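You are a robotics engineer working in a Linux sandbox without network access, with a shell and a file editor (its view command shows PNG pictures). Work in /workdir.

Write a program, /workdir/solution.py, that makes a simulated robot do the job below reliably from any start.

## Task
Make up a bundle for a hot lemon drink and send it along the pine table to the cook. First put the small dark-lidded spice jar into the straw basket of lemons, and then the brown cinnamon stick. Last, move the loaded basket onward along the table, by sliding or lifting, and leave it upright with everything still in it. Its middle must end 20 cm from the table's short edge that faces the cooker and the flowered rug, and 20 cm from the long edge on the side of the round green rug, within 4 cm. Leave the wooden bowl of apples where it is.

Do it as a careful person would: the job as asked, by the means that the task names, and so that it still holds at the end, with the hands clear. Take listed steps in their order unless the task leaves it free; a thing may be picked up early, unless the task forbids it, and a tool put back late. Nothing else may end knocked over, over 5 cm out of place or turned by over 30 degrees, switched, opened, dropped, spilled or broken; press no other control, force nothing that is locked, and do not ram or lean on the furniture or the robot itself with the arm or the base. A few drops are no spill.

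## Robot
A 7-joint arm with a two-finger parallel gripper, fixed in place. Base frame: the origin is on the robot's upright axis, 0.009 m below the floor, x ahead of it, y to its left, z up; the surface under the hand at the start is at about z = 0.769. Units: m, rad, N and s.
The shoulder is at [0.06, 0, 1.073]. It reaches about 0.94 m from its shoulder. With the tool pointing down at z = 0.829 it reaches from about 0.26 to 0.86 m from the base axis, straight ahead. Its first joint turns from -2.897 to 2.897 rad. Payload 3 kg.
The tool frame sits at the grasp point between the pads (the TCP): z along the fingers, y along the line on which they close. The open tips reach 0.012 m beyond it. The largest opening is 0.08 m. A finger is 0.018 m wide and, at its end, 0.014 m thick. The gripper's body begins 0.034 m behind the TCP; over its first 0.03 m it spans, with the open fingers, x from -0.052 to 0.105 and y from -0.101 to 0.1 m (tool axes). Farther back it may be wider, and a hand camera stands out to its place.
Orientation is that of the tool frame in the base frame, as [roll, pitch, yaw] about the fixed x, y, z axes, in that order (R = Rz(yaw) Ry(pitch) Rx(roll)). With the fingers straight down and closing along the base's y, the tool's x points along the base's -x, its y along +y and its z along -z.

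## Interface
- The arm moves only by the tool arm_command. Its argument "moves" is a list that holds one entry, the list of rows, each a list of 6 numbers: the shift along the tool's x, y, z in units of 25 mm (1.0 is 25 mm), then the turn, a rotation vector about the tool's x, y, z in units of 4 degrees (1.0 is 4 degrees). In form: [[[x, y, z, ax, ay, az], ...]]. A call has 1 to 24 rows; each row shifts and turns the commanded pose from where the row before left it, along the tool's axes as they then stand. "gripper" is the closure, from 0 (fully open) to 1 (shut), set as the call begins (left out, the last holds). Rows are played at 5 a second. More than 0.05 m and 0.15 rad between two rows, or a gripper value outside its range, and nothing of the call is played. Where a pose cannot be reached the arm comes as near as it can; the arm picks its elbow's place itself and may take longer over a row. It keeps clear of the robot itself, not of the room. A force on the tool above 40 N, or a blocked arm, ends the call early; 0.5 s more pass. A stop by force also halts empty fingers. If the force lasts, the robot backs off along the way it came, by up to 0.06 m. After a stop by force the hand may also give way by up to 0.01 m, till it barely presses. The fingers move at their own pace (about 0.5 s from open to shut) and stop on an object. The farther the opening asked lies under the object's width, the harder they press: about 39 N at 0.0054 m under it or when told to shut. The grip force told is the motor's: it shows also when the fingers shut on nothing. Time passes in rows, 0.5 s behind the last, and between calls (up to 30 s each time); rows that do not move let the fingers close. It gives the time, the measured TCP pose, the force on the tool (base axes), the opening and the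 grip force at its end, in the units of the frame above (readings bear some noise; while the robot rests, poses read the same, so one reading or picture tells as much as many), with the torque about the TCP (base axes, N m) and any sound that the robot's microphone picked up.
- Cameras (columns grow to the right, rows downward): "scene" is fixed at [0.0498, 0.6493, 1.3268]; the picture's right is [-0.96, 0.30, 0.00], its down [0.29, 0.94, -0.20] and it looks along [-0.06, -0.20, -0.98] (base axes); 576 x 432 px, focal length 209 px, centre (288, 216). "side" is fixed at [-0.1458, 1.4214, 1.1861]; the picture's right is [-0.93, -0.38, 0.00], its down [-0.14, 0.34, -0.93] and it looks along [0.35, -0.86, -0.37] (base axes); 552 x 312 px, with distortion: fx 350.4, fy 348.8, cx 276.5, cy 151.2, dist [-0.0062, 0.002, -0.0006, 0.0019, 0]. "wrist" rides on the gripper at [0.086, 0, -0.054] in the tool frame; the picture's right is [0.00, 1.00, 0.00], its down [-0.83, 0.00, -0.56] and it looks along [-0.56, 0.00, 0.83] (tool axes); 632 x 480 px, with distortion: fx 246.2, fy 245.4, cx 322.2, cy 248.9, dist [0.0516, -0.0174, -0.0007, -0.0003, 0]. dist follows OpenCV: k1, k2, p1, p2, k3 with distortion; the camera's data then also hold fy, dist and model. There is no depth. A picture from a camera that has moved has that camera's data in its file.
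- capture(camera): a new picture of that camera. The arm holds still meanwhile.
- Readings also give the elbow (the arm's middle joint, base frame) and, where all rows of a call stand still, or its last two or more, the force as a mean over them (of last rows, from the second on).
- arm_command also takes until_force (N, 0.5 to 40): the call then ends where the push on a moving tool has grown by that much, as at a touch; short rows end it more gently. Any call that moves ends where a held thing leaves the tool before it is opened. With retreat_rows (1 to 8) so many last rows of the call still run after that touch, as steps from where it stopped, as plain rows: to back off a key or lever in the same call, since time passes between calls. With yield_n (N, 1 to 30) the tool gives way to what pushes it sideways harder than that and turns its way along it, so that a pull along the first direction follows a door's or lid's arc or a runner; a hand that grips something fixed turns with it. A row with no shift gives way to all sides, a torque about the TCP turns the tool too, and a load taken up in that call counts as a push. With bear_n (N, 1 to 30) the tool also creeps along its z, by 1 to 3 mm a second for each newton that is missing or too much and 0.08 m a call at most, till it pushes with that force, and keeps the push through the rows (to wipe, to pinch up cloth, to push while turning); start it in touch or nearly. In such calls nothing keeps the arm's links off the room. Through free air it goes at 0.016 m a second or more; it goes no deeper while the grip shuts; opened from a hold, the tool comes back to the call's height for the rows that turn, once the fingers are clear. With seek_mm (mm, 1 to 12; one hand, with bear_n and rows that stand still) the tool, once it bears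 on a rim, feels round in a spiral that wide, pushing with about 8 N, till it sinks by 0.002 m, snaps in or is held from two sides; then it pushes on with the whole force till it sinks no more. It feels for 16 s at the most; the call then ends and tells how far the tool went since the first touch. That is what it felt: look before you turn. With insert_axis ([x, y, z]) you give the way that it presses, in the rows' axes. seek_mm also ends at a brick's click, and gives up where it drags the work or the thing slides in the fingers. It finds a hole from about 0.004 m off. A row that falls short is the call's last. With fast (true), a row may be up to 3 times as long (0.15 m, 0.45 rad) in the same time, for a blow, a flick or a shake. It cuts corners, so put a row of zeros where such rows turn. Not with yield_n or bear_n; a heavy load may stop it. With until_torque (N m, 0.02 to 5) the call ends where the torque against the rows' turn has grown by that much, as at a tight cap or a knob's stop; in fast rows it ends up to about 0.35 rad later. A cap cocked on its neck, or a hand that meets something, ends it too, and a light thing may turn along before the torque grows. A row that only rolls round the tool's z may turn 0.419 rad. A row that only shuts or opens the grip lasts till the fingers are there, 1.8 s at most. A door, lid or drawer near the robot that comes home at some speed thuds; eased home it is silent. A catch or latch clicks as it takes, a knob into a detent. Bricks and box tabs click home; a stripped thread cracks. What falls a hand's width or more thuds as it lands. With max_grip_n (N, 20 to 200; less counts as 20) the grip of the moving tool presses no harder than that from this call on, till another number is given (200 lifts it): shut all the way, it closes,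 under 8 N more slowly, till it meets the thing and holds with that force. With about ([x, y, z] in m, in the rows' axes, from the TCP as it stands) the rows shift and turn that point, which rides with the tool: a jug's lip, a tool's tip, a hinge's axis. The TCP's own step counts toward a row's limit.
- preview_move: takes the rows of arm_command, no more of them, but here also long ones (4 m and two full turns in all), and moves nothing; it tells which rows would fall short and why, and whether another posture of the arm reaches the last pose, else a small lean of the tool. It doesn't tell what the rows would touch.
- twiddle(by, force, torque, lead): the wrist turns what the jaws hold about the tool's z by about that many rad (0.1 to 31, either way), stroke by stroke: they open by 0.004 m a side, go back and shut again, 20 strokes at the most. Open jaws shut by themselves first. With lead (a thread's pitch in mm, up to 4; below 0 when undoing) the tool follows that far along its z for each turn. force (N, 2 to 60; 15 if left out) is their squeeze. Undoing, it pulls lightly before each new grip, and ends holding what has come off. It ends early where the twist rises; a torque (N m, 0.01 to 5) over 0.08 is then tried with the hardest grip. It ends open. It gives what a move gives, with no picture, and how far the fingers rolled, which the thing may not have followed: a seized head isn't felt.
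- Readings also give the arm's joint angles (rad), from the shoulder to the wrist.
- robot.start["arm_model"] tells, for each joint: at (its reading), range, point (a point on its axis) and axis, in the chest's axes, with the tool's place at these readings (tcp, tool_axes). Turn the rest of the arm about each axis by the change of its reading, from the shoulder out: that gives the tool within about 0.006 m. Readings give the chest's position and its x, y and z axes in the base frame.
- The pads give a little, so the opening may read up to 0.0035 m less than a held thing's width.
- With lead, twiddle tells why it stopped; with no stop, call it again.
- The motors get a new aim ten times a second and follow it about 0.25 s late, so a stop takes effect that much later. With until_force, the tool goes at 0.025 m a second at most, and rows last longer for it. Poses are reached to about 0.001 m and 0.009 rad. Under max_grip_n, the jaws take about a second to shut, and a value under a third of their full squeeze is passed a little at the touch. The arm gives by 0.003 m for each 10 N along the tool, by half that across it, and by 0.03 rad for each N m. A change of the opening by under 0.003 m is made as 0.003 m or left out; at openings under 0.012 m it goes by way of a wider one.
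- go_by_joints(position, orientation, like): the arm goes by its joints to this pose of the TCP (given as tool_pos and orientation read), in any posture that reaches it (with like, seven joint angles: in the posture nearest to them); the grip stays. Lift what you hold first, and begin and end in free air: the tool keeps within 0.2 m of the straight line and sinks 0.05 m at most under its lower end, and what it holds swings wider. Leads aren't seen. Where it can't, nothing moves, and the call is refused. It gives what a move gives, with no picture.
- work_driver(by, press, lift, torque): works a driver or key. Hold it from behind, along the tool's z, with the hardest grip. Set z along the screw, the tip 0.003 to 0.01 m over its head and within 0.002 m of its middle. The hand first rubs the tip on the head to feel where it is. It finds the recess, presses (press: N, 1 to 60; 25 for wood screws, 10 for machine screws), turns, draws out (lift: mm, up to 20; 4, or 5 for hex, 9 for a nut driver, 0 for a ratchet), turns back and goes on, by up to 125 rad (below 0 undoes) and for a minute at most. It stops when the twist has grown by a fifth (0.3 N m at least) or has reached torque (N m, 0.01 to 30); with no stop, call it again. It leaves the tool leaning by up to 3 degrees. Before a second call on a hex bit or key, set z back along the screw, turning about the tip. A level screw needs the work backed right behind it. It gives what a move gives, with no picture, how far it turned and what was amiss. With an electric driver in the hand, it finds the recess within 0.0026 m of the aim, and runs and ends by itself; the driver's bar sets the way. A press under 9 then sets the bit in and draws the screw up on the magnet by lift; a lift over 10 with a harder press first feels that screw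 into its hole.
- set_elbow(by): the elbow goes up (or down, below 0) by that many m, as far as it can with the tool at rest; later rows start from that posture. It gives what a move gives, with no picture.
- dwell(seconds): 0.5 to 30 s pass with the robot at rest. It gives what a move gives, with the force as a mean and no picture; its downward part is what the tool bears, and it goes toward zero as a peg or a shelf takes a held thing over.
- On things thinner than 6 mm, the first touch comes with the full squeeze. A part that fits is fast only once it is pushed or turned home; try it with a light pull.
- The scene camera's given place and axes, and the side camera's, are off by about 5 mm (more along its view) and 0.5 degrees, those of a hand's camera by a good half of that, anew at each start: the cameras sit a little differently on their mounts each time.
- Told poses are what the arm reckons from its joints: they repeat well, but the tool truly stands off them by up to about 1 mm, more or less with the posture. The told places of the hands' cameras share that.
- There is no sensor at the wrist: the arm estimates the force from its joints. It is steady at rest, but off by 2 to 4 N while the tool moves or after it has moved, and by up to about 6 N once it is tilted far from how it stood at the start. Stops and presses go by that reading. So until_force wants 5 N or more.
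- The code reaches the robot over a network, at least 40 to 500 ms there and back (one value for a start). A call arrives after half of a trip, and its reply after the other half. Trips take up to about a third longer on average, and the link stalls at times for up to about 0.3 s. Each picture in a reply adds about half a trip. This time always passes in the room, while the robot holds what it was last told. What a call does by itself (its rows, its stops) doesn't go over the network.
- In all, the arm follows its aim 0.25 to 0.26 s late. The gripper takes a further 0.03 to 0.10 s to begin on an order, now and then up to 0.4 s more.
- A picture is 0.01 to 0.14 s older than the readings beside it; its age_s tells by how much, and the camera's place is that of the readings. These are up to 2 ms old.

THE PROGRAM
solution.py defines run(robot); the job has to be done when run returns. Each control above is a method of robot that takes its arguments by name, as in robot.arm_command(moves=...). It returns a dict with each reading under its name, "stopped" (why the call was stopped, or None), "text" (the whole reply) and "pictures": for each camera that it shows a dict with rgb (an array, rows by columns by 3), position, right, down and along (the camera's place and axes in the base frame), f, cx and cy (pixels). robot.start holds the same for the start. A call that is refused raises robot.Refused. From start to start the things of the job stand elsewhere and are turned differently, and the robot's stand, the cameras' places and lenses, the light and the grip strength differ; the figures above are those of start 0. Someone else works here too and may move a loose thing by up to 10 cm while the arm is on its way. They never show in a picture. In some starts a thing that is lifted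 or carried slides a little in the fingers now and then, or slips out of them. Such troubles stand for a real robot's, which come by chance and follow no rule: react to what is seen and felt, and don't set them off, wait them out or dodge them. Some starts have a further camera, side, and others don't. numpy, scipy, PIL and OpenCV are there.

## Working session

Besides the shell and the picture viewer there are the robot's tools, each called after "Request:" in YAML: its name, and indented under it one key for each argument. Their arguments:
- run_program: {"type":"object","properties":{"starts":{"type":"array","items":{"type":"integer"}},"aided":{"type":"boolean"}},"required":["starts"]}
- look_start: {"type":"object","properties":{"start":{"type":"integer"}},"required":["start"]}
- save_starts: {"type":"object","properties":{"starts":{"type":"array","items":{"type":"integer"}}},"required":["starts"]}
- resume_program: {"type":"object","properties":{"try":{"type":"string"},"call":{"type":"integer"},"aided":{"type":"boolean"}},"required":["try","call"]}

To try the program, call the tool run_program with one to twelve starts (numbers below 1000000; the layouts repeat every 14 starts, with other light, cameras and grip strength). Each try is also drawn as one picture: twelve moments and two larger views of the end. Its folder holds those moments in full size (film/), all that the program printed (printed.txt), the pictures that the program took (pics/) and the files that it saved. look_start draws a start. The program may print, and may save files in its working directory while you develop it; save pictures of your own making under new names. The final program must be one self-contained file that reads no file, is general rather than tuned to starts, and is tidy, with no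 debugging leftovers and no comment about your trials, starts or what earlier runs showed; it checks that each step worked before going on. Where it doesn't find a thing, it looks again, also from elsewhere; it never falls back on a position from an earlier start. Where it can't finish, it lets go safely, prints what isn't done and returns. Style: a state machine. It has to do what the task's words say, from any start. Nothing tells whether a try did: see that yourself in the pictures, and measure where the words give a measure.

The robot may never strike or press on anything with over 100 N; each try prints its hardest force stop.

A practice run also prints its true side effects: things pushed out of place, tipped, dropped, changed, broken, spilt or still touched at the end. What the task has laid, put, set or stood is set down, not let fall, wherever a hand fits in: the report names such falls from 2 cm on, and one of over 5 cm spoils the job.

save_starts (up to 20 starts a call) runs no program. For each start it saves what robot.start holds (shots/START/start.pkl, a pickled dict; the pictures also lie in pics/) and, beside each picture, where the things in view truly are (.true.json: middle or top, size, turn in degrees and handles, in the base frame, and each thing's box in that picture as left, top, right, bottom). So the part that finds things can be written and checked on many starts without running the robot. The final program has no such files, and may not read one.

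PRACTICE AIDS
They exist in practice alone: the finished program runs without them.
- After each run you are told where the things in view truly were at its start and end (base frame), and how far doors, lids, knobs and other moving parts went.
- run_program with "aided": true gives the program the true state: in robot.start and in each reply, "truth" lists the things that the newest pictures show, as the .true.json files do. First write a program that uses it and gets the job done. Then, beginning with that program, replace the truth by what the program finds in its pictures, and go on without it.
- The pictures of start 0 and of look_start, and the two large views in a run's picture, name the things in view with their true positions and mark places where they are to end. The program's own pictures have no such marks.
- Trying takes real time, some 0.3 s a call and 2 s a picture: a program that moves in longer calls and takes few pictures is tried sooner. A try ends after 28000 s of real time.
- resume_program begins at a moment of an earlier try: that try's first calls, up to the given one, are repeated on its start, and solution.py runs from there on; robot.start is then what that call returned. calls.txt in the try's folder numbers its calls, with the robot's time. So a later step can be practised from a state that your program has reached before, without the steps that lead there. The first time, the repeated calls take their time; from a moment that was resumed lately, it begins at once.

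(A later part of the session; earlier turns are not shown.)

```bash
cd /workdir && python dev/sum.py 018; python dev/lem2.py 018; grep -B7 -A4 'fell short' runs/018_start106/out.txt | grep -v 'PIC' | cut -c1-150; echo; awk '/STATE STOW_JAR/{p=1} /STATE FIND_STICK/{p=0} p' runs/018_start109/out.txt | grep 'STATE\|PRINT\|max_grip\|reachable\|set_down\|stopped\|open_spot\|stays' | cut -c1-190
```

```text
018_start100 SG.R.jJ>.kK>.B.B.B. dz [-1.0, -1.0] goal(-2,-3) basket(-3,2) turn 7 bowl(0,0) clov foot 5 t0 cinn foot 5 t0 down ['0.0004', '0.0032']
018_start101 SG.R.R.jJ>.kK>.B. dz [-5.0, -1.5] goal(-5,1) basket(-14,3) turn 5 bowl(0,0) clov foot 5 t0 cinn foot 5 t0 down ['-0.0002', '0.0013']
018_start106 SG.!.R.R.jJ>.kK>.B. dz [-3.0, -1.5] goal(-2,-3) basket(-15,-3) turn 7 bowl(0,0) clov foot 4 t0 cinn foot 4 t0 down ['-0.0009', '0.0018']
018_start109 SG.R.R.jJ>!.jU.jJjJ>!.jU!.jUjU!.jU.jJ>.kK>.B.B.B. dz [-1.0, -0.5] goal(-4,-5) basket(-2,2) turn 15 bowl(0,0) clov foot 5 t0 cinn foot 5 t0 down ['0.0054', '0.0051', '-0.0002', '0.0038']
018_start112 SG.R.R.jJjJ>.kK>.B. dz [-2.0, -1.5] goal(-6,-1) basket(9,-2) turn -7 bowl(0,0) clov foot 5 t0 cinn foot 5 t0 down ['-0.0008', '0.0062']
018_start113 SG.R.R.jJ>.kKkK>.B. dz [-2.0, -1.5] goal(0,-4) basket(-1,-2) turn 0 bowl(0,0) clov foot 5 t0 cinn foot 5 t0 down ['0.0009', '0.003']
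018_start114 SG.R.R.jJ>>.kK>.B.B.B.B. dz [-3.0, -2.5] goal(-1,-9) basket(0,-6) turn 0 bowl(0,0) clov foot 5 t0 cinn foot 5 t0 down ['0.0272', '0.0269', '0.0036']
018_start115 SG.R.R.jJ>.kK>.B. dz [-1.0, -1.0] goal(-8,-4) basket(-13,2) turn 6 bowl(0,0) clov foot 5 t0 cinn foot 5 t0 down ['-0.0004', '-0.0002']
018_start118 SG.R.R.jJ>.kK>.B. dz [-1.0, -2.0] goal(-7,-7) basket(-6,-5) turn 1 bowl(0,0) clov foot 5 t0 cinn foot 5 t0 down ['-0.0001', '0.0017']
018_start119 SG.R.R.jJjJ>!.jJ>.kK>!.kK>!.kK>.B. dz [1.0, -1.0] goal(0,-6) basket(2,-2) turn 0 bowl(0,0) clov foot 5 t0 cinn foot 3 t135 down ['0.0003', '0.0033']
018_start100 grip -145 lift 1 n2 radial [ 1  0  0 -1  0] moved [1 1 1 1 1] 
018_start100 grip  125 lift 3 n5 radial [ 1  1 -1  0  0] moved [1 1 1 0 0] 
018_start100 grip -158 lift 0 n1 radial [ 1  0  0 -1  0] moved [1 1 1 2 1] 
018_start101 grip  -84 lift 5 n7 radial [0 1 1 0 0] moved [1 2 1 0 1] 
018_start106 grip  -82 lift 5 n7 radial [ 1  2  0 -1 -1] moved [2 2 1 1 2] 
018_start109 grip -145 lift 1 n2 radial [ 1  0 -1 -1  1] moved [1 2 2 1 1] 
018_start109 grip  -85 lift 6 n5 radial [ 1  1  0 -1 -1] moved [2 1 0 1 2] 
018_start109 grip  179 lift 1 n1 radial [0 0 0 1 0] moved [1 1 1 1 1] 
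018_start112 grip  -98 lift 5 n7 radial [ 1  2  0  0 -1] moved [2 2 2 1 2] 
018_start113 grip  -89 lift 5 n7 radial [ 1  2  1  0 -1] moved [2 2 2 1 2] 
018_start114 grip -145 lift 0 n2 radial [ 0  0  0 -1  0] moved [0 1 1 1 0] 
018_start114 grip  -82 lift 5 n4 radial [ 1  1  1 -1  0] moved [2 1 1 1 1] 
018_start114 grip -171 lift 1 n1 radial [ 1  1 -1 -1 -1] moved [1 1 1 1 1] 
018_start114 grip -160 lift 0 n1 radial [ 3  1 -1 -1  2] moved [3 2 1 1 2] 
018_start115 grip  -85 lift 5 n7 radial [ 0  0  1  0 -1] moved [1 0 1 1 1] 
018_start118 grip  -90 lift 5 n7 radial [ 1  2  0 -1 -2] moved [1 2 2 2 2] 
018_start119 grip  -89 lift 5 n7 radial [ 3  2 -2 -2  0] moved [3 4 4 2 1] 
[(('cinn', 0), 482), (('cinn', 4), 1), (('clov', 0), 472), (('clov', 1), 6), (('lemo', 0), 1820)]
      #28 11  Pose([ 0.5612 -0.3994  1.1184] y-33 tw-39 l0) F [0.0, -1.4, 1.2] q [1.9 1.6 0.6 1.4] o 0.08 0.1  
      #30 4  Pose([ 0.6328 -0.289   1.1187] y-33 tw-51 l0) F [0.8, -0.9, -0.6] q [1.9 1.6 0.6 1.4] o 0.08 0.1  
    find_bowl Dish([ 0.6245 -0.3661] r0.140) [0.6374] 0.1s
STATE TAKE_STOCK 50.4
      #32 10  Pose([ 0.5173 -0.4499  1.0308] y-45 tw-45 l0) F [0.1, 1.2, 1.2] q [1.6 1.7 1.  1.5] o 0.08 0.1  
PRINT TAKE_STOCK: the arm fell short of its aim.
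STATE RECOVER 53.0
      #33 4  Pose([ 0.5188 -0.4493  1.0632] y-44 tw-45 l0) F [-0.7, 1.1, 0.5] q [1.6 1.6 1.  1.5] o 0.08 0.0  
      #34 2  Pose([ 0.5182 -0.4481  1.0814] y-44 tw-45 l1) F [-0.1, 0.4, 0.3] q [1.6 1.6 1.  1.5] o 0.08 0.1  
      #35 2  Pose([ 0.5182 -0.4482  1.0813] y-44 tw-45 l1) F [-0.4, 0.5, -0.1] q [1.6 1.6 1.  1.5] o 0.08 0.1  

STATE STOW_JAR 85.5
      #73 13  Pose([0.6016 0.4335 0.9208] y38 tw-46 l0) F [1.6, -1.8, -1.3] q [ 0.2  1.6 -0.1  1. ] o 0.0 23.5 stopped in row 8: the held thing left the tool; the commanded pose is now the m
PRINT STOW_JAR: the thing slipped out of the fingers.
STATE RECOVER 89.8
STATE TAKE_STOCK 91.2
STATE FIND_JAR 94.5
STATE STAND_JAR_UP 101.1
    reachable [Pose([0.6344 0.3023 0.7901] y-68 tw-140 l50), 0.076]  0.0s
    open_spot [0.6043 0.1981]  0.0s
    jar_stays True [0.00323] 0.0s
      #93 2 {'gripper': 1.0, 'max_grip_n': 20} Pose([0.6336 0.3026 0.7898] y-67 tw-140 l50) F [0.8, 2.6, -2.1] q [0.2 1.7 0.9 1. ] o 0.0426 17.9  
      #94 2 {'gripper': 1.0, 'max_grip_n': 200} Pose([0.6337 0.3026 0.7898] y-67 tw-140 l50) F [1.1, 2.0, -2.1] q [0.2 1.7 0.9 1. ] o 0.0425 29.7  
      #99 20 {'until_force': 7} Pose([0.6051 0.1984 0.8321] y170 tw105 l40) F [-0.2, -0.7, -0.8] q [ 0.6  1.5 -0.1  1.5] o 0.0423 29.4 stopped in row 9: the force on the tool changed by as m
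      #101 15 {'until_force': 7} Pose([0.6071 0.1977 0.8321] y170 tw105 l40) F [-0.4, -2.2, -1.8] q [ 0.6  1.5 -0.1  1.5] o 0.0423 28.7 stopped in row 5: the force on the tool changed by as 
      #103 15 {'until_force': 7} Pose([0.6095 0.1976 0.832 ] y170 tw105 l40) F [-1.4, -1.2, -2.1] q [ 0.6  1.5 -0.1  1.5] o 0.0423 29.1 stopped in row 5: the force on the tool changed by as 
      #105 15 {'until_force': 7} Pose([0.6103 0.1968 0.8319] y170 tw105 l40) F [-1.5, -0.6, -3.5] q [ 0.6  1.5 -0.1  1.5] o 0.0423 29.8 stopped in row 4: the force on the tool changed by as 
    set_down 0.0054  0.0s
STATE TAKE_STOCK 139.8
STATE FIND_JAR 146.8
STATE TAKE_JAR 151.7
    reachable [Pose([0.6031 0.1981 0.8265] y20 tw-45 l0), 0.08]  0.0s
    jar_stays False [0.04287] 0.0s
STATE FIND_JAR 153.2
STATE TAKE_JAR 158.9
    reachable [Pose([0.6722 0.2389 0.8265] y21 tw-45 l0), 0.08]  0.0s
    jar_stays True [0.0001533] 0.0s
      #133 2 {'gripper': 1.0, 'max_grip_n': 20} Pose([0.6725 0.2393 0.8254] y21 tw-45 l0) F [0.9, -0.6, 0.6] q [ 0.1  1.8 -0.1  0.7] o 0.0438 18.2  
      #134 2 {'gripper': 1.0, 'max_grip_n': 200} Pose([0.6725 0.2393 0.8254] y21 tw-45 l0) F [1.4, -0.4, 0.7] q [ 0.1  1.8 -0.1  0.7] o 0.0438 30.2  
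STATE STOW_JAR 166.7
      #135 8  Pose([0.6722 0.2391 0.9115] y21 tw-45 l0) F [2.1, -0.4, 0.0] q [ 0.1  1.8 -0.1  0.9] o 0.0 23.3 stopped in row 8: the held thing left the tool; the commanded pose is now the me
PRINT STOW_JAR: the thing slipped out of the fingers.
STATE RECOVER 169.2
STATE TAKE_STOCK 170.6
STATE FIND_JAR 175.2
STATE STAND_JAR_UP 181.9
    reachable [Pose([0.6507 0.3306 0.7934] y112 tw38 l50), 0.076]  0.0s
    open_spot [0.6043 0.1981]  0.0s
    jar_stays True [0.001944] 0.0s
      #155 2 {'gripper': 1.0, 'max_grip_n': 20} Pose([0.6499 0.3307 0.7931] y113 tw38 l50) F [0.2, -2.4, -1.2] q [ 0.   1.4 -0.9  1.3] o 0.0455 16.4  
      #156 2 {'gripper': 1.0, 'max_grip_n': 200} Pose([0.6499 0.3311 0.7936] y113 tw38 l50) F [0.5, -0.5, 0.9] q [ 0.   1.4 -0.9  1.3] o 0.0441 25.6  
      #157 10  Pose([0.6502 0.3305 0.8393] y113 tw38 l50) F [-0.9, -3.1, -3.8] q [ 0.1  1.4 -0.9  1.3] o 0.0 20.3 stopped in row 4: the held thing left the tool; the commanded pose is now th
PRINT STAND_JAR_UP: the thing slipped out of the fingers.
STATE RECOVER 195.2
STATE TAKE_STOCK 196.7
STATE FIND_JAR 203.8
STATE STAND_JAR_UP 208.1
    reachable [Pose([0.6615 0.3076 0.7895] y105 tw33 l0), 0.076]  0.0s
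    open_spot [0.6043 0.1981]  0.0s
    jar_stays False [0.006398] 0.0s
STATE FIND_JAR 213.4
STATE STAND_JAR_UP 219.7
    reachable [Pose([0.6608 0.3087 0.7868] y112 tw40 l0), 0.076]  0.0s
    open_spot [0.6043 0.1981]  0.0s
    jar_stays True [0.005017] 0.0s
      #184 2 {'gripper': 1.0, 'max_grip_n': 20} Pose([0.6606 0.309  0.787 ] y112 tw40 l0) F [0.0, -2.8, 1.1] q [ 0.3  1.7 -0.3  0.7] o 0.0429 17.5  
      #185 2 {'gripper': 1.0, 'max_grip_n': 200} Pose([0.6606 0.309  0.787 ] y112 tw40 l0) F [0.1, -2.8, 1.2] q [ 0.3  1.7 -0.3  0.7] o 0.0427 29.6  
      #186 10  Pose([0.6607 0.3086 0.8795] y112 tw40 l0) F [0.7, -0.3, -1.1] q [ 0.4  1.7 -0.3  0.9] o 0.0 23.4 stopped in row 8: the held thing left the tool; the commanded pose is now the 
PRINT STAND_JAR_UP: the thing slipped out of the fingers.
STATE RECOVER 232.4
STATE TAKE_STOCK 233.8
STATE FIND_JAR 239.2
STATE STAND_JAR_UP 244.2
    reachable [Pose([0.6178 0.3212 0.792 ] y120 tw45 l50), 0.076]  0.0s
    open_spot [0.6043 0.1981]  0.0s
    jar_stays True [0.003028] 0.0s
      #202 2 {'gripper': 1.0, 'max_grip_n': 20} Pose([0.6182 0.3211 0.7914] y120 tw45 l50) F [-1.1, -4.9, -3.5] q [ 0.1  1.6 -1.   1.2] o 0.043 17.9  
      #203 2 {'gripper': 1.0, 'max_grip_n': 200} Pose([0.6182 0.3211 0.7914] y120 tw45 l50) F [-1.1, -4.8, -3.4] q [ 0.1  1.6 -1.   1.2] o 0.0429 30.2  
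      #207 20 {'until_force': 7} Pose([0.6052 0.1981 0.8317] y170 tw105 l40) F [0.2, 1.1, -0.5] q [ 0.4  1.5 -0.   1.5] o 0.0428 28.9 stopped in row 10: the force on the tool changed by as m
      #209 15 {'until_force': 7} Pose([0.6073 0.1971 0.8316] y170 tw105 l40) F [-0.2, -0.7, -1.1] q [ 0.4  1.5 -0.   1.5] o 0.0428 29.6 stopped in row 4: the force on the tool changed by as 
      #211 15 {'until_force': 7} Pose([0.6088 0.197  0.8316] y170 tw105 l40) F [-0.7, -0.3, -0.8] q [ 0.4  1.5 -0.   1.5] o 0.0427 29.4 stopped in row 5: the force on the tool changed by as 
    set_down 0.0051  0.0s
STATE TAKE_STOCK 276.5
STATE FIND_JAR 283.6
STATE TAKE_JAR 288.3
    reachable [Pose([0.5997 0.1951 0.8265] y20 tw-45 l0), 0.08]  0.0s
    jar_stays True [0.0002136] 0.0s
      #227 2 {'gripper': 1.0, 'max_grip_n': 20} Pose([0.5993 0.1953 0.8263] y20 tw-45 l0) F [-0.3, -0.8, 0.4] q [-0.1  2.1  0.1  0.5] o 0.0425 18.6  
      #228 2 {'gripper': 1.0, 'max_grip_n': 200} Pose([0.5993 0.1953 0.8263] y20 tw-45 l0) F [-0.2, -0.5, 0.0] q [-0.1  2.1  0.1  0.5] o 0.0425 30.2  
STATE STOW_JAR 296.6
    set_down -0.0002  0.0s
STATE TAKE_STOCK 312.8
```

```bash
cd /workdir && head -42 runs/018_start106/out.txt | grep -v PIC | cut -c1-130; echo; awk '/STATE STOW_JAR/{p=1} /STATE FIND_STICK/{p=0} p' runs/018_start114/out.txt | cut -c1-150 | grep -v find_basket; awk '/STATE STOW_STICK/{n++} n==3' runs/018_start119/out.txt | head -24 | cut -c1-190
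```

```text
STATE SURVEY 0.0
      #1 4 {'gripper': 0.0} Pose([ 0.2347 -0.4567  1.2505] y-0 tw24 l0) F [1.1, 1.5, 1.9] q [-0.1  1.9 -0.   1.5] o 0.08 0.0  
      #2 6  Pose([ 0.3673 -0.2854  1.2496] y-43 tw-45 l0) F [0.4, -0.9, 0.5] q [0.3 2.1 0.1 1.5] o 0.08 0.1  
      #4 5  Pose([ 0.2128 -0.3918  1.2494] y-69 tw-45 l0) F [-0.1, 1.6, 0.3] q [0.1 2.1 0.  1.5] o 0.08 0.0  
      #6 5  Pose([ 0.026  -0.4182  1.2501] y-94 tw-45 l0) F [-1.5, 2.0, 0.7] q [-0.1  2.1 -0.   1.5] o 0.08 0.0  
    find_mount Mount(offset=array([ 0.0027, -0.0039, -0.0005]), gain=array([1.0836, 1.1937, 1.2029], dtype=float32))  0.1s
    find_height 0.755  0.4s
    find_table Table(z=np.float64(0.755), angle=np.float64(-0.7871479055038062), near=np.float64(0.30315201458754143), ends=[np.fl
      #8 4  Pose([-0.0339 -0.5325  1.2496] y-114 tw-59 l0) F [0.4, 0.1, 1.3] q [-0.2  1.7 -0.   1.5] o 0.08 0.1  
      #10 10  Pose([-0.0347 -0.533   1.2497] y-45 tw10 l0) F [-0.4, 0.2, 0.8] q [-0.3  1.7 -0.   1.5] o 0.08 0.1  
      #12 7  Pose([ 0.1576 -0.3415  1.2507] y-45 tw-16 l0) F [-1.3, 0.2, 0.3] q [0.1 2.2 0.1 1.6] o 0.08 0.0  
      #14 7  Pose([ 0.3415 -0.1588  1.2518] y-45 tw-61 l0) F [0.9, 1.2, 1.4] q [0.5 2.2 0.3 1.7] o 0.08 0.1  
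      #16 7  Pose([0.5326 0.0318 1.2482] y-45 tw-94 l0) F [0.0, 1.3, 0.1] q [1.  1.9 0.6 1.7] o 0.08 0.1  
      #18 10  Pose([0.5326 0.032  1.2506] y24 tw-25 l0) F [-0.2, 0.6, 0.0] q [0.9 1.9 0.4 1.6] o 0.08 0.1  
    find_height 0.757  1.1s
    find_table Table(z=np.float64(0.757), angle=np.float64(-0.7872736824366857), near=np.float64(0.3010243443881158), ends=[np.flo
    find_goal [ 0.7028 -0.0071] [[[0, 0.4906], 1.198]] 0.2s
    find_bowl Dish([ 0.6277 -0.3637] r0.139) [0.3876] 0.2s
    find_jar Rod([ 0.3499 -0.2836  0.8018] h0 t0 L0.085)  0.9s
    find_basket Dish([ 0.4601 -0.5792] r0.115) [0.8133] 0.4s
    find_jar Rod([ 0.3499 -0.2836  0.8018] h0 t0 L0.085)  1.0s
    find_stick Rod([ 0.2052 -0.2421  0.763 ] h54 t90 L0.084) [[0.2125, 0], [0.2994, 0], [0.2244, 0], [0.3107, 0.05436]] 1.5s
STATE GAUGE_TABLE 27.3
    open_spot [ 0.6789 -0.0167]  0.0s
      #20 12  Pose([ 0.6808 -0.0167  0.8675] y-2 tw-45 l0) F [-0.9, 0.9, 1.5] q [2.3 1.9 0.7 0.9] o 0.08 0.0  
      #21 2  Pose([0.6504 0.0109 0.8678] y-2 tw-48 l0) F [-0.3, 0.2, 0.0] q [2.2 2.  0.7 0.8] o 0.08 0.0  
      #23 1  Pose([ 0.6788 -0.016   0.8668] y-1 tw-45 l0) F [-0.1, 0.5, 0.6] q [2.2 1.9 0.8 0.9] o 0.08 0.1  
      #25 2  Pose([ 0.7073 -0.0452  0.8668] y-1 tw-42 l0) F [0.4, 0.9, -0.6] q [2.3 1.8 0.7 0.9] o 0.08 0.1  
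    find_height 0.7585  0.1s
      #27 3  Pose([ 0.7073 -0.0454  0.9184] y-2 tw-43 l0) F [1.5, -0.8, -0.3] q [2.2 1.8 0.7 1. ] o 0.08 0.0  

STATE STOW_JAR 86.8
    plan_jar [[0.5836 0.5801], 0.002856]  0.5s
      #72 7  Pose([0.4189 0.4522 0.9239] y52 tw-45 l0) F [-0.1, -0.5, -1.6] q [ 0.3  2.1 -0.1  0.8] o 0.0428 31.8  
      #73 11  Pose([0.584  0.5808 0.9256] y48 tw-45 l0) F [0.1, 0.7, -1.1] q [ 0.3  1.  -0.2  1.2] o 0.0428 32.3  
      #74 PIC 25 [('clov', [0.585, 0.581, 0.877], -107.0, 1), ('stra', [0.576, 0.577, 0.792], 49.0, 0), ('cinn', [0.369, 0.324, 0.772], -15.0, 0)]
      #75 17 {'until_force': 7} Pose([0.5839 0.5795 0.8625] y48 tw-45 l0) F [1.4, -1.0, 2.6] q [ 0.2  1.  -0.2  1.1] o 0.042 29.2 stopped in row 15: t
      #76 1  Pose([0.5832 0.5791 0.8659] y48 tw-45 l0) F [0.6, -0.7, 1.2] q [ 0.2  1.  -0.2  1.1] o 0.042 29.0  
      #77 13 {'until_force': 7} Pose([0.5837 0.5794 0.8627] y48 tw-45 l0) F [0.0, -1.3, 2.3] q [ 0.2  1.  -0.2  1.1] o 0.0419 29.1 stopped in row 6: t
    set_down 0.0272  0.0s
      #78 3  Pose([0.5827 0.5791 0.9234] y48 tw-45 l0) F [0.4, -1.7, -1.4] q [ 0.2  1.  -0.2  1.2] o 0.0419 29.3  
      #79 2  Pose([0.5907 0.5353 0.9637] y48 tw-43 l0) F [1.6, 0.5, -0.7] q [ 0.3  1.2 -0.2  1.2] o 0.0419 29.7  
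      #80 PIC 26 [('clov', [0.592, 0.535, 0.915], -115.0, 1), ('stra', [0.576, 0.577, 0.792], 49.0, 0), ('cinn', [0.369, 0.324, 0.772], -15.0, 0)]
      #81 2  Pose([0.5384 0.5828 0.963 ] y48 tw-48 l0) F [1.0, -0.9, -1.6] q [ 0.3  1.2 -0.2  1.2] o 0.0419 28.7  
      #82 PIC 27 [('clov', [0.539, 0.584, 0.914], -115.0, 1), ('stra', [0.576, 0.577, 0.792], 49.0, 0), ('cinn', [0.369, 0.324, 0.772], -15.0, 0)]
    find_jar None  0.0s
    find_jar None  0.0s
STATE STOW_JAR 101.9
    plan_jar [[0.5836 0.5781], 0.002624]  0.4s
      #83 5  Pose([0.5377 0.5836 0.9237] y48 tw-48 l0) F [0.1, -0.4, 1.3] q [ 0.3  1.2 -0.2  1.1] o 0.0419 29.5  
      #84 4  Pose([0.5835 0.5776 0.9253] y48 tw-45 l0) F [0.1, -0.5, -0.7] q [ 0.2  1.  -0.2  1.2] o 0.0419 28.8  
      #85 PIC 28 [('clov', [0.585, 0.578, 0.877], -115.0, 1), ('stra', [0.576, 0.577, 0.792], 49.0, 0), ('cinn', [0.369, 0.324, 0.772], -15.0, 0)]
      #86 17 {'until_force': 7} Pose([0.5839 0.5779 0.8627] y48 tw-45 l0) F [0.5, 1.1, 1.7] q [ 0.2  1.  -0.2  1.1] o 0.0419 29.2 stopped in row 15: t
      #87 1  Pose([0.5831 0.5781 0.8663] y48 tw-45 l0) F [-0.1, 1.1, 0.1] q [ 0.2  1.  -0.2  1.1] o 0.0419 28.9  
      #88 13 {'until_force': 7} Pose([0.5835 0.578  0.8624] y48 tw-45 l0) F [-1.0, -0.1, 0.8] q [ 0.2  1.  -0.2  1.1] o 0.0419 29.4 stopped in row 6: 
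    set_down 0.0269  0.0s
      #89 1 {'gripper': 0.275} Pose([0.5835 0.5781 0.8624] y48 tw-45 l0) F [-0.4, 0.2, 0.6] q [ 0.2  1.  -0.2  1.1] o 0.058 0.0  
      #90 5  Pose([0.5839 0.5779 0.9254] y48 tw-45 l0) F [-0.3, -1.1, -0.7] q [ 0.2  1.  -0.2  1.2] o 0.058 0.1  
STATE TAKE_STOCK 114.4
      #91 1 {'gripper': 0.0} Pose([0.584  0.578  0.9256] y48 tw-45 l0) F [0.1, -0.7, -0.8] q [ 0.2  1.  -0.2  1.2] o 0.0799 0.1  
      #92 2  Pose([0.5911 0.5346 0.9639] y48 tw-42 l0) F [0.7, -1.2, 0.9] q [ 0.3  1.2 -0.2  1.2] o 0.0799 0.1  
      #93 PIC 29 [('clov', [0.584, 0.578, 0.813], -116.0, 0), ('stra', [0.576, 0.577, 0.792], 49.0, 0), ('cinn', [0.369, 0.324, 0.772], -15.0, 0)]
      #94 2  Pose([0.5372 0.584  0.9624] y48 tw-48 l0) F [0.6, 0.0, 1.3] q [ 0.3  1.2 -0.2  1.2] o 0.0799 0.0  
      #95 PIC 30 [('clov', [0.584, 0.578, 0.813], -116.0, 0), ('stra', [0.576, 0.577, 0.792], 49.0, 0), ('cinn', [0.369, 0.324, 0.772], -15.0, 0)]
    find_jar Rod([0.5827 0.5761 0.8144] h0 t0 L0.085)  0.0s
    find_jar Rod([0.5827 0.5761 0.8144] h0 t0 L0.085)  0.0s
STATE STOW_STICK 213.6
    plan_stick Pose([0.6268 0.473  0.7755] y128 tw43 l0) [0.003131] 0.4s
      #168 11  Pose([0.264  0.4385 0.9146] y63 tw-47 l0) F [-0.7, 0.2, -1.2] q [ 0.5  2.4 -0.1  0.6] o 0.0104 18.7  
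      #169 17  Pose([0.6274 0.4748 0.8639] y128 tw43 l0) F [-0.6, 1.1, -0.5] q [ 0.4  1.3 -0.4  1. ] o 0.0104 18.4  
      #170 PIC 56 [('clov', [0.558, 0.536, 0.804], -119.0, 0), ('stra', [0.57, 0.535, 0.783], 45.0, 0), ('cinn', [0.611, 0.495, 0.855], 38.0, 136)]
    find_basket Dish([0.5656 0.5348] r0.127) [0.5965] 0.2s
      #171 17 {'until_force': 7} Pose([0.6262 0.4725 0.7818] y128 tw43 l0) F [-0.9, 1.6, -1.5] q [ 0.4  1.3 -0.4  0.9] o 0.0104 18.1  
      #172 7 {'until_force': 7} Pose([0.6267 0.4728 0.7788] y128 tw43 l0) F [-1.2, -0.6, 1.6] q [ 0.4  1.3 -0.4  0.9] o 0.0104 18.6 stopped in row 5: the force on the tool changed by as much
      #173 1  Pose([0.6269 0.4719 0.7821] y128 tw43 l0) F [-1.0, 0.4, -1.3] q [ 0.4  1.3 -0.4  0.9] o 0.0104 18.4  
      #174 7 {'until_force': 7} Pose([0.6267 0.4726 0.7788] y128 tw43 l0) F [-0.5, -1.0, 0.5] q [ 0.4  1.3 -0.4  0.9] o 0.0104 18.4 stopped in row 5: the force on the tool changed by as much
    set_down 0.0033  0.0s
      #175 1 {'gripper': 0.775} Pose([0.6267 0.4725 0.7789] y128 tw43 l0) F [-0.5, -0.5, -0.9] q [ 0.4  1.3 -0.4  0.9] o 0.0174 0.0  
      #176 7  Pose([0.627  0.4727 0.8661] y128 tw43 l0) F [-0.4, 0.0, -1.3] q [ 0.4  1.3 -0.4  1. ] o 0.0174 0.1  
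STATE TAKE_STOCK 232.0
      #177 2  Pose([0.6272 0.4729 0.9151] y128 tw43 l0) F [-0.4, 0.6, 0.5] q [ 0.4  1.3 -0.3  1.1] o 0.0174 0.1  
      #178 1 {'gripper': 0.0} Pose([0.6272 0.473  0.9149] y128 tw43 l0) F [-0.6, 0.7, 0.4] q [ 0.4  1.3 -0.3  1.1] o 0.0798 0.1  
      #179 12  Pose([0.5856 0.496  0.9547] y46 tw-42 l0) F [0.6, 0.4, -1.3] q [ 0.2  1.4 -0.1  1.1] o 0.0798 0.1  
      #180 PIC 57 [('clov', [0.558, 0.536, 0.804], -119.0, 0), ('stra', [0.571, 0.535, 0.783], 45.0, 0), ('cinn', [0.61, 0.494, 0.767], 38.0, 135)]
      #181 2  Pose([0.5332 0.5448 0.9546] y46 tw-48 l0) F [-1.6, -0.5, -0.5] q [ 0.2  1.4 -0.2  1.1] o 0.0798 0.1  
      #182 PIC 58 [('clov', [0.558, 0.536, 0.804], -119.0, 0), ('stra', [0.571, 0.535, 0.783], 45.0, 0), ('cinn', [0.61, 0.494, 0.767], 38.0, 135)]
    find_jar Rod([0.5571 0.5354 0.8038] h0 t0 L0.085)  0.0s
    find_basket Dish([0.5744 0.5358] r0.125) [0.7328] 0.2s
    find_jar Rod([0.5571 0.5354 0.8038] h0 t0 L0.085)  0.0s
    find_stick Rod([0.6086 0.4924 0.7715] h129 t90 L0.076) [[], [], [0.328], [0.326]] 0.4s
```

```bash
cd /workdir && wc -l src/*.py && cat dev/build.sh && cat src/00_head.py src/10_geometry.py src/12_bodies.py src/15_hand.py
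```

```text
   91 src/00_head.py
   66 src/10_geometry.py
   59 src/12_bodies.py
   97 src/15_hand.py
  167 src/20_view.py
  158 src/30_table.py
   62 src/40_jar.py
  104 src/45_basket.py
  117 src/50_stick.py
  192 src/60_plans.py
  118 src/70_arm.py
  410 src/80_job.py
 1641 total
#!/bin/bash
cd /workdir
if [ "$1" = final ]; then cat src/*.py | grep -v 'DEBUG\.append' > solution.py; else cat src/*.py dev/trace.py $@ > solution.py; fi
python -c "import ast;exec(open('solution.py').read())" && wc -l solution.py
python dev/lint.py
"""Put the spice jar and the cinnamon stick into the lemon basket, then slide it to the cook.

The program is a state machine (class Job). Things are measured with the wrist camera,
looked at again before each touch, and checked after each step. Units: m, rad, N.
"""

import contextlib
import itertools
from collections import Counter
from dataclasses import dataclass, field, replace
from enum import Enum, auto

import cv2
import numpy as np
from scipy import ndimage
from scipy.spatial.transform import Rotation

# The task.
GOAL_INSET = 0.20
GOAL_TOLERANCE = 0.04

# Rough sizes of the things; their heights count from the table top.
ROUGH_TABLE_Z = 0.765
BASKET_RADIUS = 0.12
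RIM_HEIGHT = 0.047
RIM_WIDTH = 0.014
BASKET_FLOOR = 0.005
LEMON_RADIUS = 0.028
LEMON_MIDDLE = 0.033
LEMON_TOP = 0.063
BOWL_RADIUS = 0.135
BOWL_RIM = 0.088
BOWL_TOP = 0.105
JAR_RADIUS = 0.022
JAR_LENGTH = 0.085
LID_RADIUS = 0.0205
LID_DEPTH = 0.015
STICK_RADIUS = 0.006
STICK_LENGTHS = (0.070, 0.096)

# The robot.
SHOULDER = np.array([0.06, 0.0, 1.073])
UPPER_ARM = 0.3266
FOREARM = 0.3928
FOREARM_KINK = 0.212
WRIST_OFFSET = 0.088
HAND_LENGTH = 0.207
ARM_GIVE = 0.0003
FULL_OPENING = 0.08
TIP = 0.0123
PADS_MIDDLE = np.array([0.0026, 0.0, 0.0025])
PADS_APART = 0.088
PAD_GREY = 72

# How the work is done; heights are those of the grasp point over the table top.
SURVEY_Z = 1.25
FAR_LOOK = 0.36
CLOSE_LOOK = 0.20
TRAVEL_HEIGHT = 0.16
GAUGE_LOOK = 0.11
JAR_GRIP = 0.018
UPRIGHT_TILT = 0.35
STICK_GRIP = 0.014
STICK_HEIGHT = 0.0155
STICK_RELEASE = 0.018
RIM_OPENING = 0.028
RIM_LEAN = np.radians(18)
RIM_DRAW = 0.005
RAKE_STROKE = 0.07
RAKE_GAP = 0.028
RAKE_LEANS = (0.1, 0.3, 0.44, 0.65, 0.85)
TOUCH_FORCE = 7
SOFT_GRIP = 20
FIRM_GRIP = 200

# Lengths of a row of motion, which lasts 0.2 s.
BRISK = 0.04
STEADY = 0.025
SLOW = 0.014
GUARDED = 0.005
CREEPING = 0.002


class Mishap(Exception):
    """A step went wrong; the job takes stock and goes on."""


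class Stuck(Exception):
    """The job can't be finished."""


# ------------------------------------------------------------------ geometry

UP = np.array([0.0, 0.0, 1.0])


def unit(angle):
    return np.stack([np.cos(angle), np.sin(angle)], axis=-1)


CIRCLE = unit(np.linspace(0, 2 * np.pi, 48, endpoint=False))


def left_of(vector):
    return np.array([-vector[1], vector[0]])


def heading(vector):
    return float(np.arctan2(vector[1], vector[0]))


def wrap(angle, period=2 * np.pi):
    return (angle + period / 2) % period - period / 2


def length(vectors):
    return np.linalg.norm(vectors, axis=-1)


def at(xy, z):
    """Points with the given x, y and height."""
    xy = np.asarray(xy, float)[..., :2]
    return np.concatenate([xy, np.broadcast_to(z, xy.shape[:-1])[..., None]], axis=-1)


def outside(first, second):
    """The distance from a body, given the distances beyond two of its faces; below 0 within."""
    corner = np.hypot(np.maximum(first, 0), np.maximum(second, 0))
    return corner + np.minimum(np.maximum(first, second), 0)


def blur(image, sigma):
    return cv2.GaussianBlur(np.asarray(image, np.float32), (0, 0), sigma)


def masked_blur(image, valid, sigma):
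    return blur(image * valid, sigma) / np.maximum(blur(valid, sigma), 1e-3)


class Grid:
    """A square raster on a level plane; its first index runs along `angle`."""

    def __init__(self, centre, half, step, angle=0.0):
        self.centre, self.step = np.array(centre[:2], float), step
        self.middle = int(round(half / step))
        self.axes = np.array([unit(angle), left_of(unit(angle))])
        self.xy = self.point(np.moveaxis(np.indices((2 * self.middle + 1,) * 2), 0, -1))

    def point(self, index):
        return self.centre + (np.asarray(index) - self.middle) * self.step @ self.axes

    def read(self, values, xy):
        index = (xy - self.centre) @ self.axes.T / self.step + self.middle
        flat = ndimage.map_coordinates(values, index.reshape(-1, 2).T, order=1, mode="nearest")
        return flat.reshape(index.shape[:-1])


@dataclass
class Rod:
    """A cylinder: the stick, or the jar with its axis toward the lid."""

    middle: np.ndarray
    axis: np.ndarray
    span: float
    radius: float

    @property
    def centre(self):
        return self.middle[:2]

    @property
    def tilt(self):
        return float(np.arccos(np.clip(self.axis[2], -1, 1)))

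    def from_end(self, distance):
        return self.middle + (self.span / 2 - distance) * self.axis

    def reversed(self):
        return replace(self, axis=-self.axis)

    def corners(self, grow=0.0):
        first = at(left_of(unit(heading(self.axis))), 0)
        ring = (self.radius + grow) * CIRCLE @ [first, np.cross(self.axis, first)]
        return np.concatenate([self.from_end(-grow) + ring, self.from_end(self.span + grow) + ring])

    def distance(self, points):
        along = (points - self.middle) @ self.axis
        aside = length(points - self.middle - along[..., None] * self.axis)
        return outside(abs(along) - self.span / 2, aside - self.radius)


@dataclass
class Dish:
    """A round vessel on the table at height z, taken as solid up to the top of its load."""

    centre: np.ndarray
    z: float
    radius: float
    foot: float
    rim: float
    top: float

    def corners(self, grow=0.0):
        rings = ((self.foot, 0), (self.radius, self.rim), (0.75 * self.radius, self.top))
        return np.concatenate([at(self.centre + (radius + grow) * CIRCLE, self.z + height)
                               for radius, height in rings])

    def radius_at(self, height):
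        return self.foot + (self.radius - self.foot) * np.clip(height / self.rim, 0, 1) ** 0.7

    def distance(self, points):
        height, aside = points[..., 2] - self.z, length(points[..., :2] - self.centre)
        return np.minimum(outside(height - self.rim, aside - self.radius_at(height)),
                          outside(height - self.top, aside - 0.75 * self.radius))


# ------------------------------------------------------------------ the hand


def bearing(xy):
    """The direction in which the arm reaches out to a point."""
    return heading(xy[:2] - SHOULDER[:2])


@dataclass
class Pose:
    """A pose of the tool. Fingers down, its camera looks toward `yaw`; `lean` then tips it."""

    position: np.ndarray
    yaw: float
    lean: np.ndarray = field(default_factory=lambda: np.zeros(2))

    @classmethod
    def from_reading(cls, reading):
        matrix = Rotation.from_euler("xyz", reading["orientation"]).as_matrix()
        back = -matrix[:, 2]
        lean = unit(heading(back)) * np.arctan2(length(back[:2]), back[2])
        upright = Rotation.from_rotvec(-at(left_of(lean), 0)).apply(matrix[:, 0])
        return cls(np.array(reading["tool_pos"], float), heading(-upright), lean)

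    @property
    def matrix(self):
        turn = Rotation.from_rotvec(at(left_of(self.lean), 0)) * Rotation.from_rotvec(self.yaw * UP)
        return turn.as_matrix() * [-1, 1, -1]

    @property
    def twist(self):
        """The wrist's turn from the middle of its range."""
        return wrap(self.yaw - bearing(self.position) - np.pi / 4)

    def place(self, points):
        """Points given in the tool's axes, in the base frame."""
        return self.position + np.asarray(points) @ self.matrix.T

    def shifted(self, by):
        return Pose(self.position + by, self.yaw, self.lean)

    def at_height(self, z):
        return Pose(at(self.position, z), self.yaw, self.lean)

    def backed(self, distance):
        return self.shifted(-distance * self.matrix[:, 2])

    def turn_to(self, other):
        """The change of yaw on the way to another pose that keeps the wrist within its range."""
        return other.twist - self.twist + wrap(bearing(other.position) - bearing(self.position))

    def angle_to(self, other):
        return abs(self.turn_to(other)) + length(other.lean - self.lean)

    def toward(self, other, share):
        return Pose(self.position + share * (other.position - self.position),
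                    self.yaw + share * self.turn_to(other),
                    self.lean + share * (other.lean - self.lean))

    def in_reach(self):
        """An estimate from the arm's lengths and its wrist's ranges, with the elbow straight up."""
        root = self.backed(HAND_LENGTH).position - SHOULDER
        pitch = self.lean @ unit(heading(root))
        wrist = np.array([length(root[:2]), root[2]]) + WRIST_OFFSET * unit(np.pi - pitch)
        stretch, leaning = length(wrist), length(self.lean) > 0.05
        if not (0.205 if leaning else 0.17) < stretch < 0.708 or abs(self.twist) > 2.6:
            return False
        corner = np.arccos((FOREARM**2 + stretch**2 - UPPER_ARM**2) / (2 * FOREARM * stretch))
        bend = heading(wrist) - corner - FOREARM_KINK + np.pi / 2 + pitch
        return bend > 0.05 or not leaning


def box(xs, ys, zs):
    """Points that fill a box, some 12 mm apart."""
    ticks = [np.linspace(a, b, 2 + int(abs(b - a) / 0.012)) for a, b in (xs, ys, zs)]
    return np.array(list(itertools.product(*ticks)))


def finger(side, opening, grow=0.0):
    """Points on one finger, in the tool's axes."""
    inner, half = opening / 2 - grow, 0.009 + grow
    return np.array([[x, side * (inner + share * (thick + 2 * grow)), z]
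                     for z, thick in ((TIP + grow, 0.014), (0.0, 0.015), (-0.012, 0.018),
                                      (-0.024, 0.026), (-0.04, 0.027))
                     for x in (-half, 0, half) for share in (0, 0.5, 1)])


PALM = box((-0.021, 0.021), (-0.101, 0.101), (-0.055, -0.036))
HAND = np.concatenate([
    PALM,
    box((-0.031, 0.031), (-0.103, 0.103), (-0.1, -0.06)),
    box((-0.054, -0.03), (-0.02, 0.02), (-0.1, -0.055)),
    box((0.068, 0.107), (-0.018, 0.018), (-0.08, -0.04)),
    box((-0.045, 0.045), (-0.07, 0.07), (-0.13, -0.11)),
])
```

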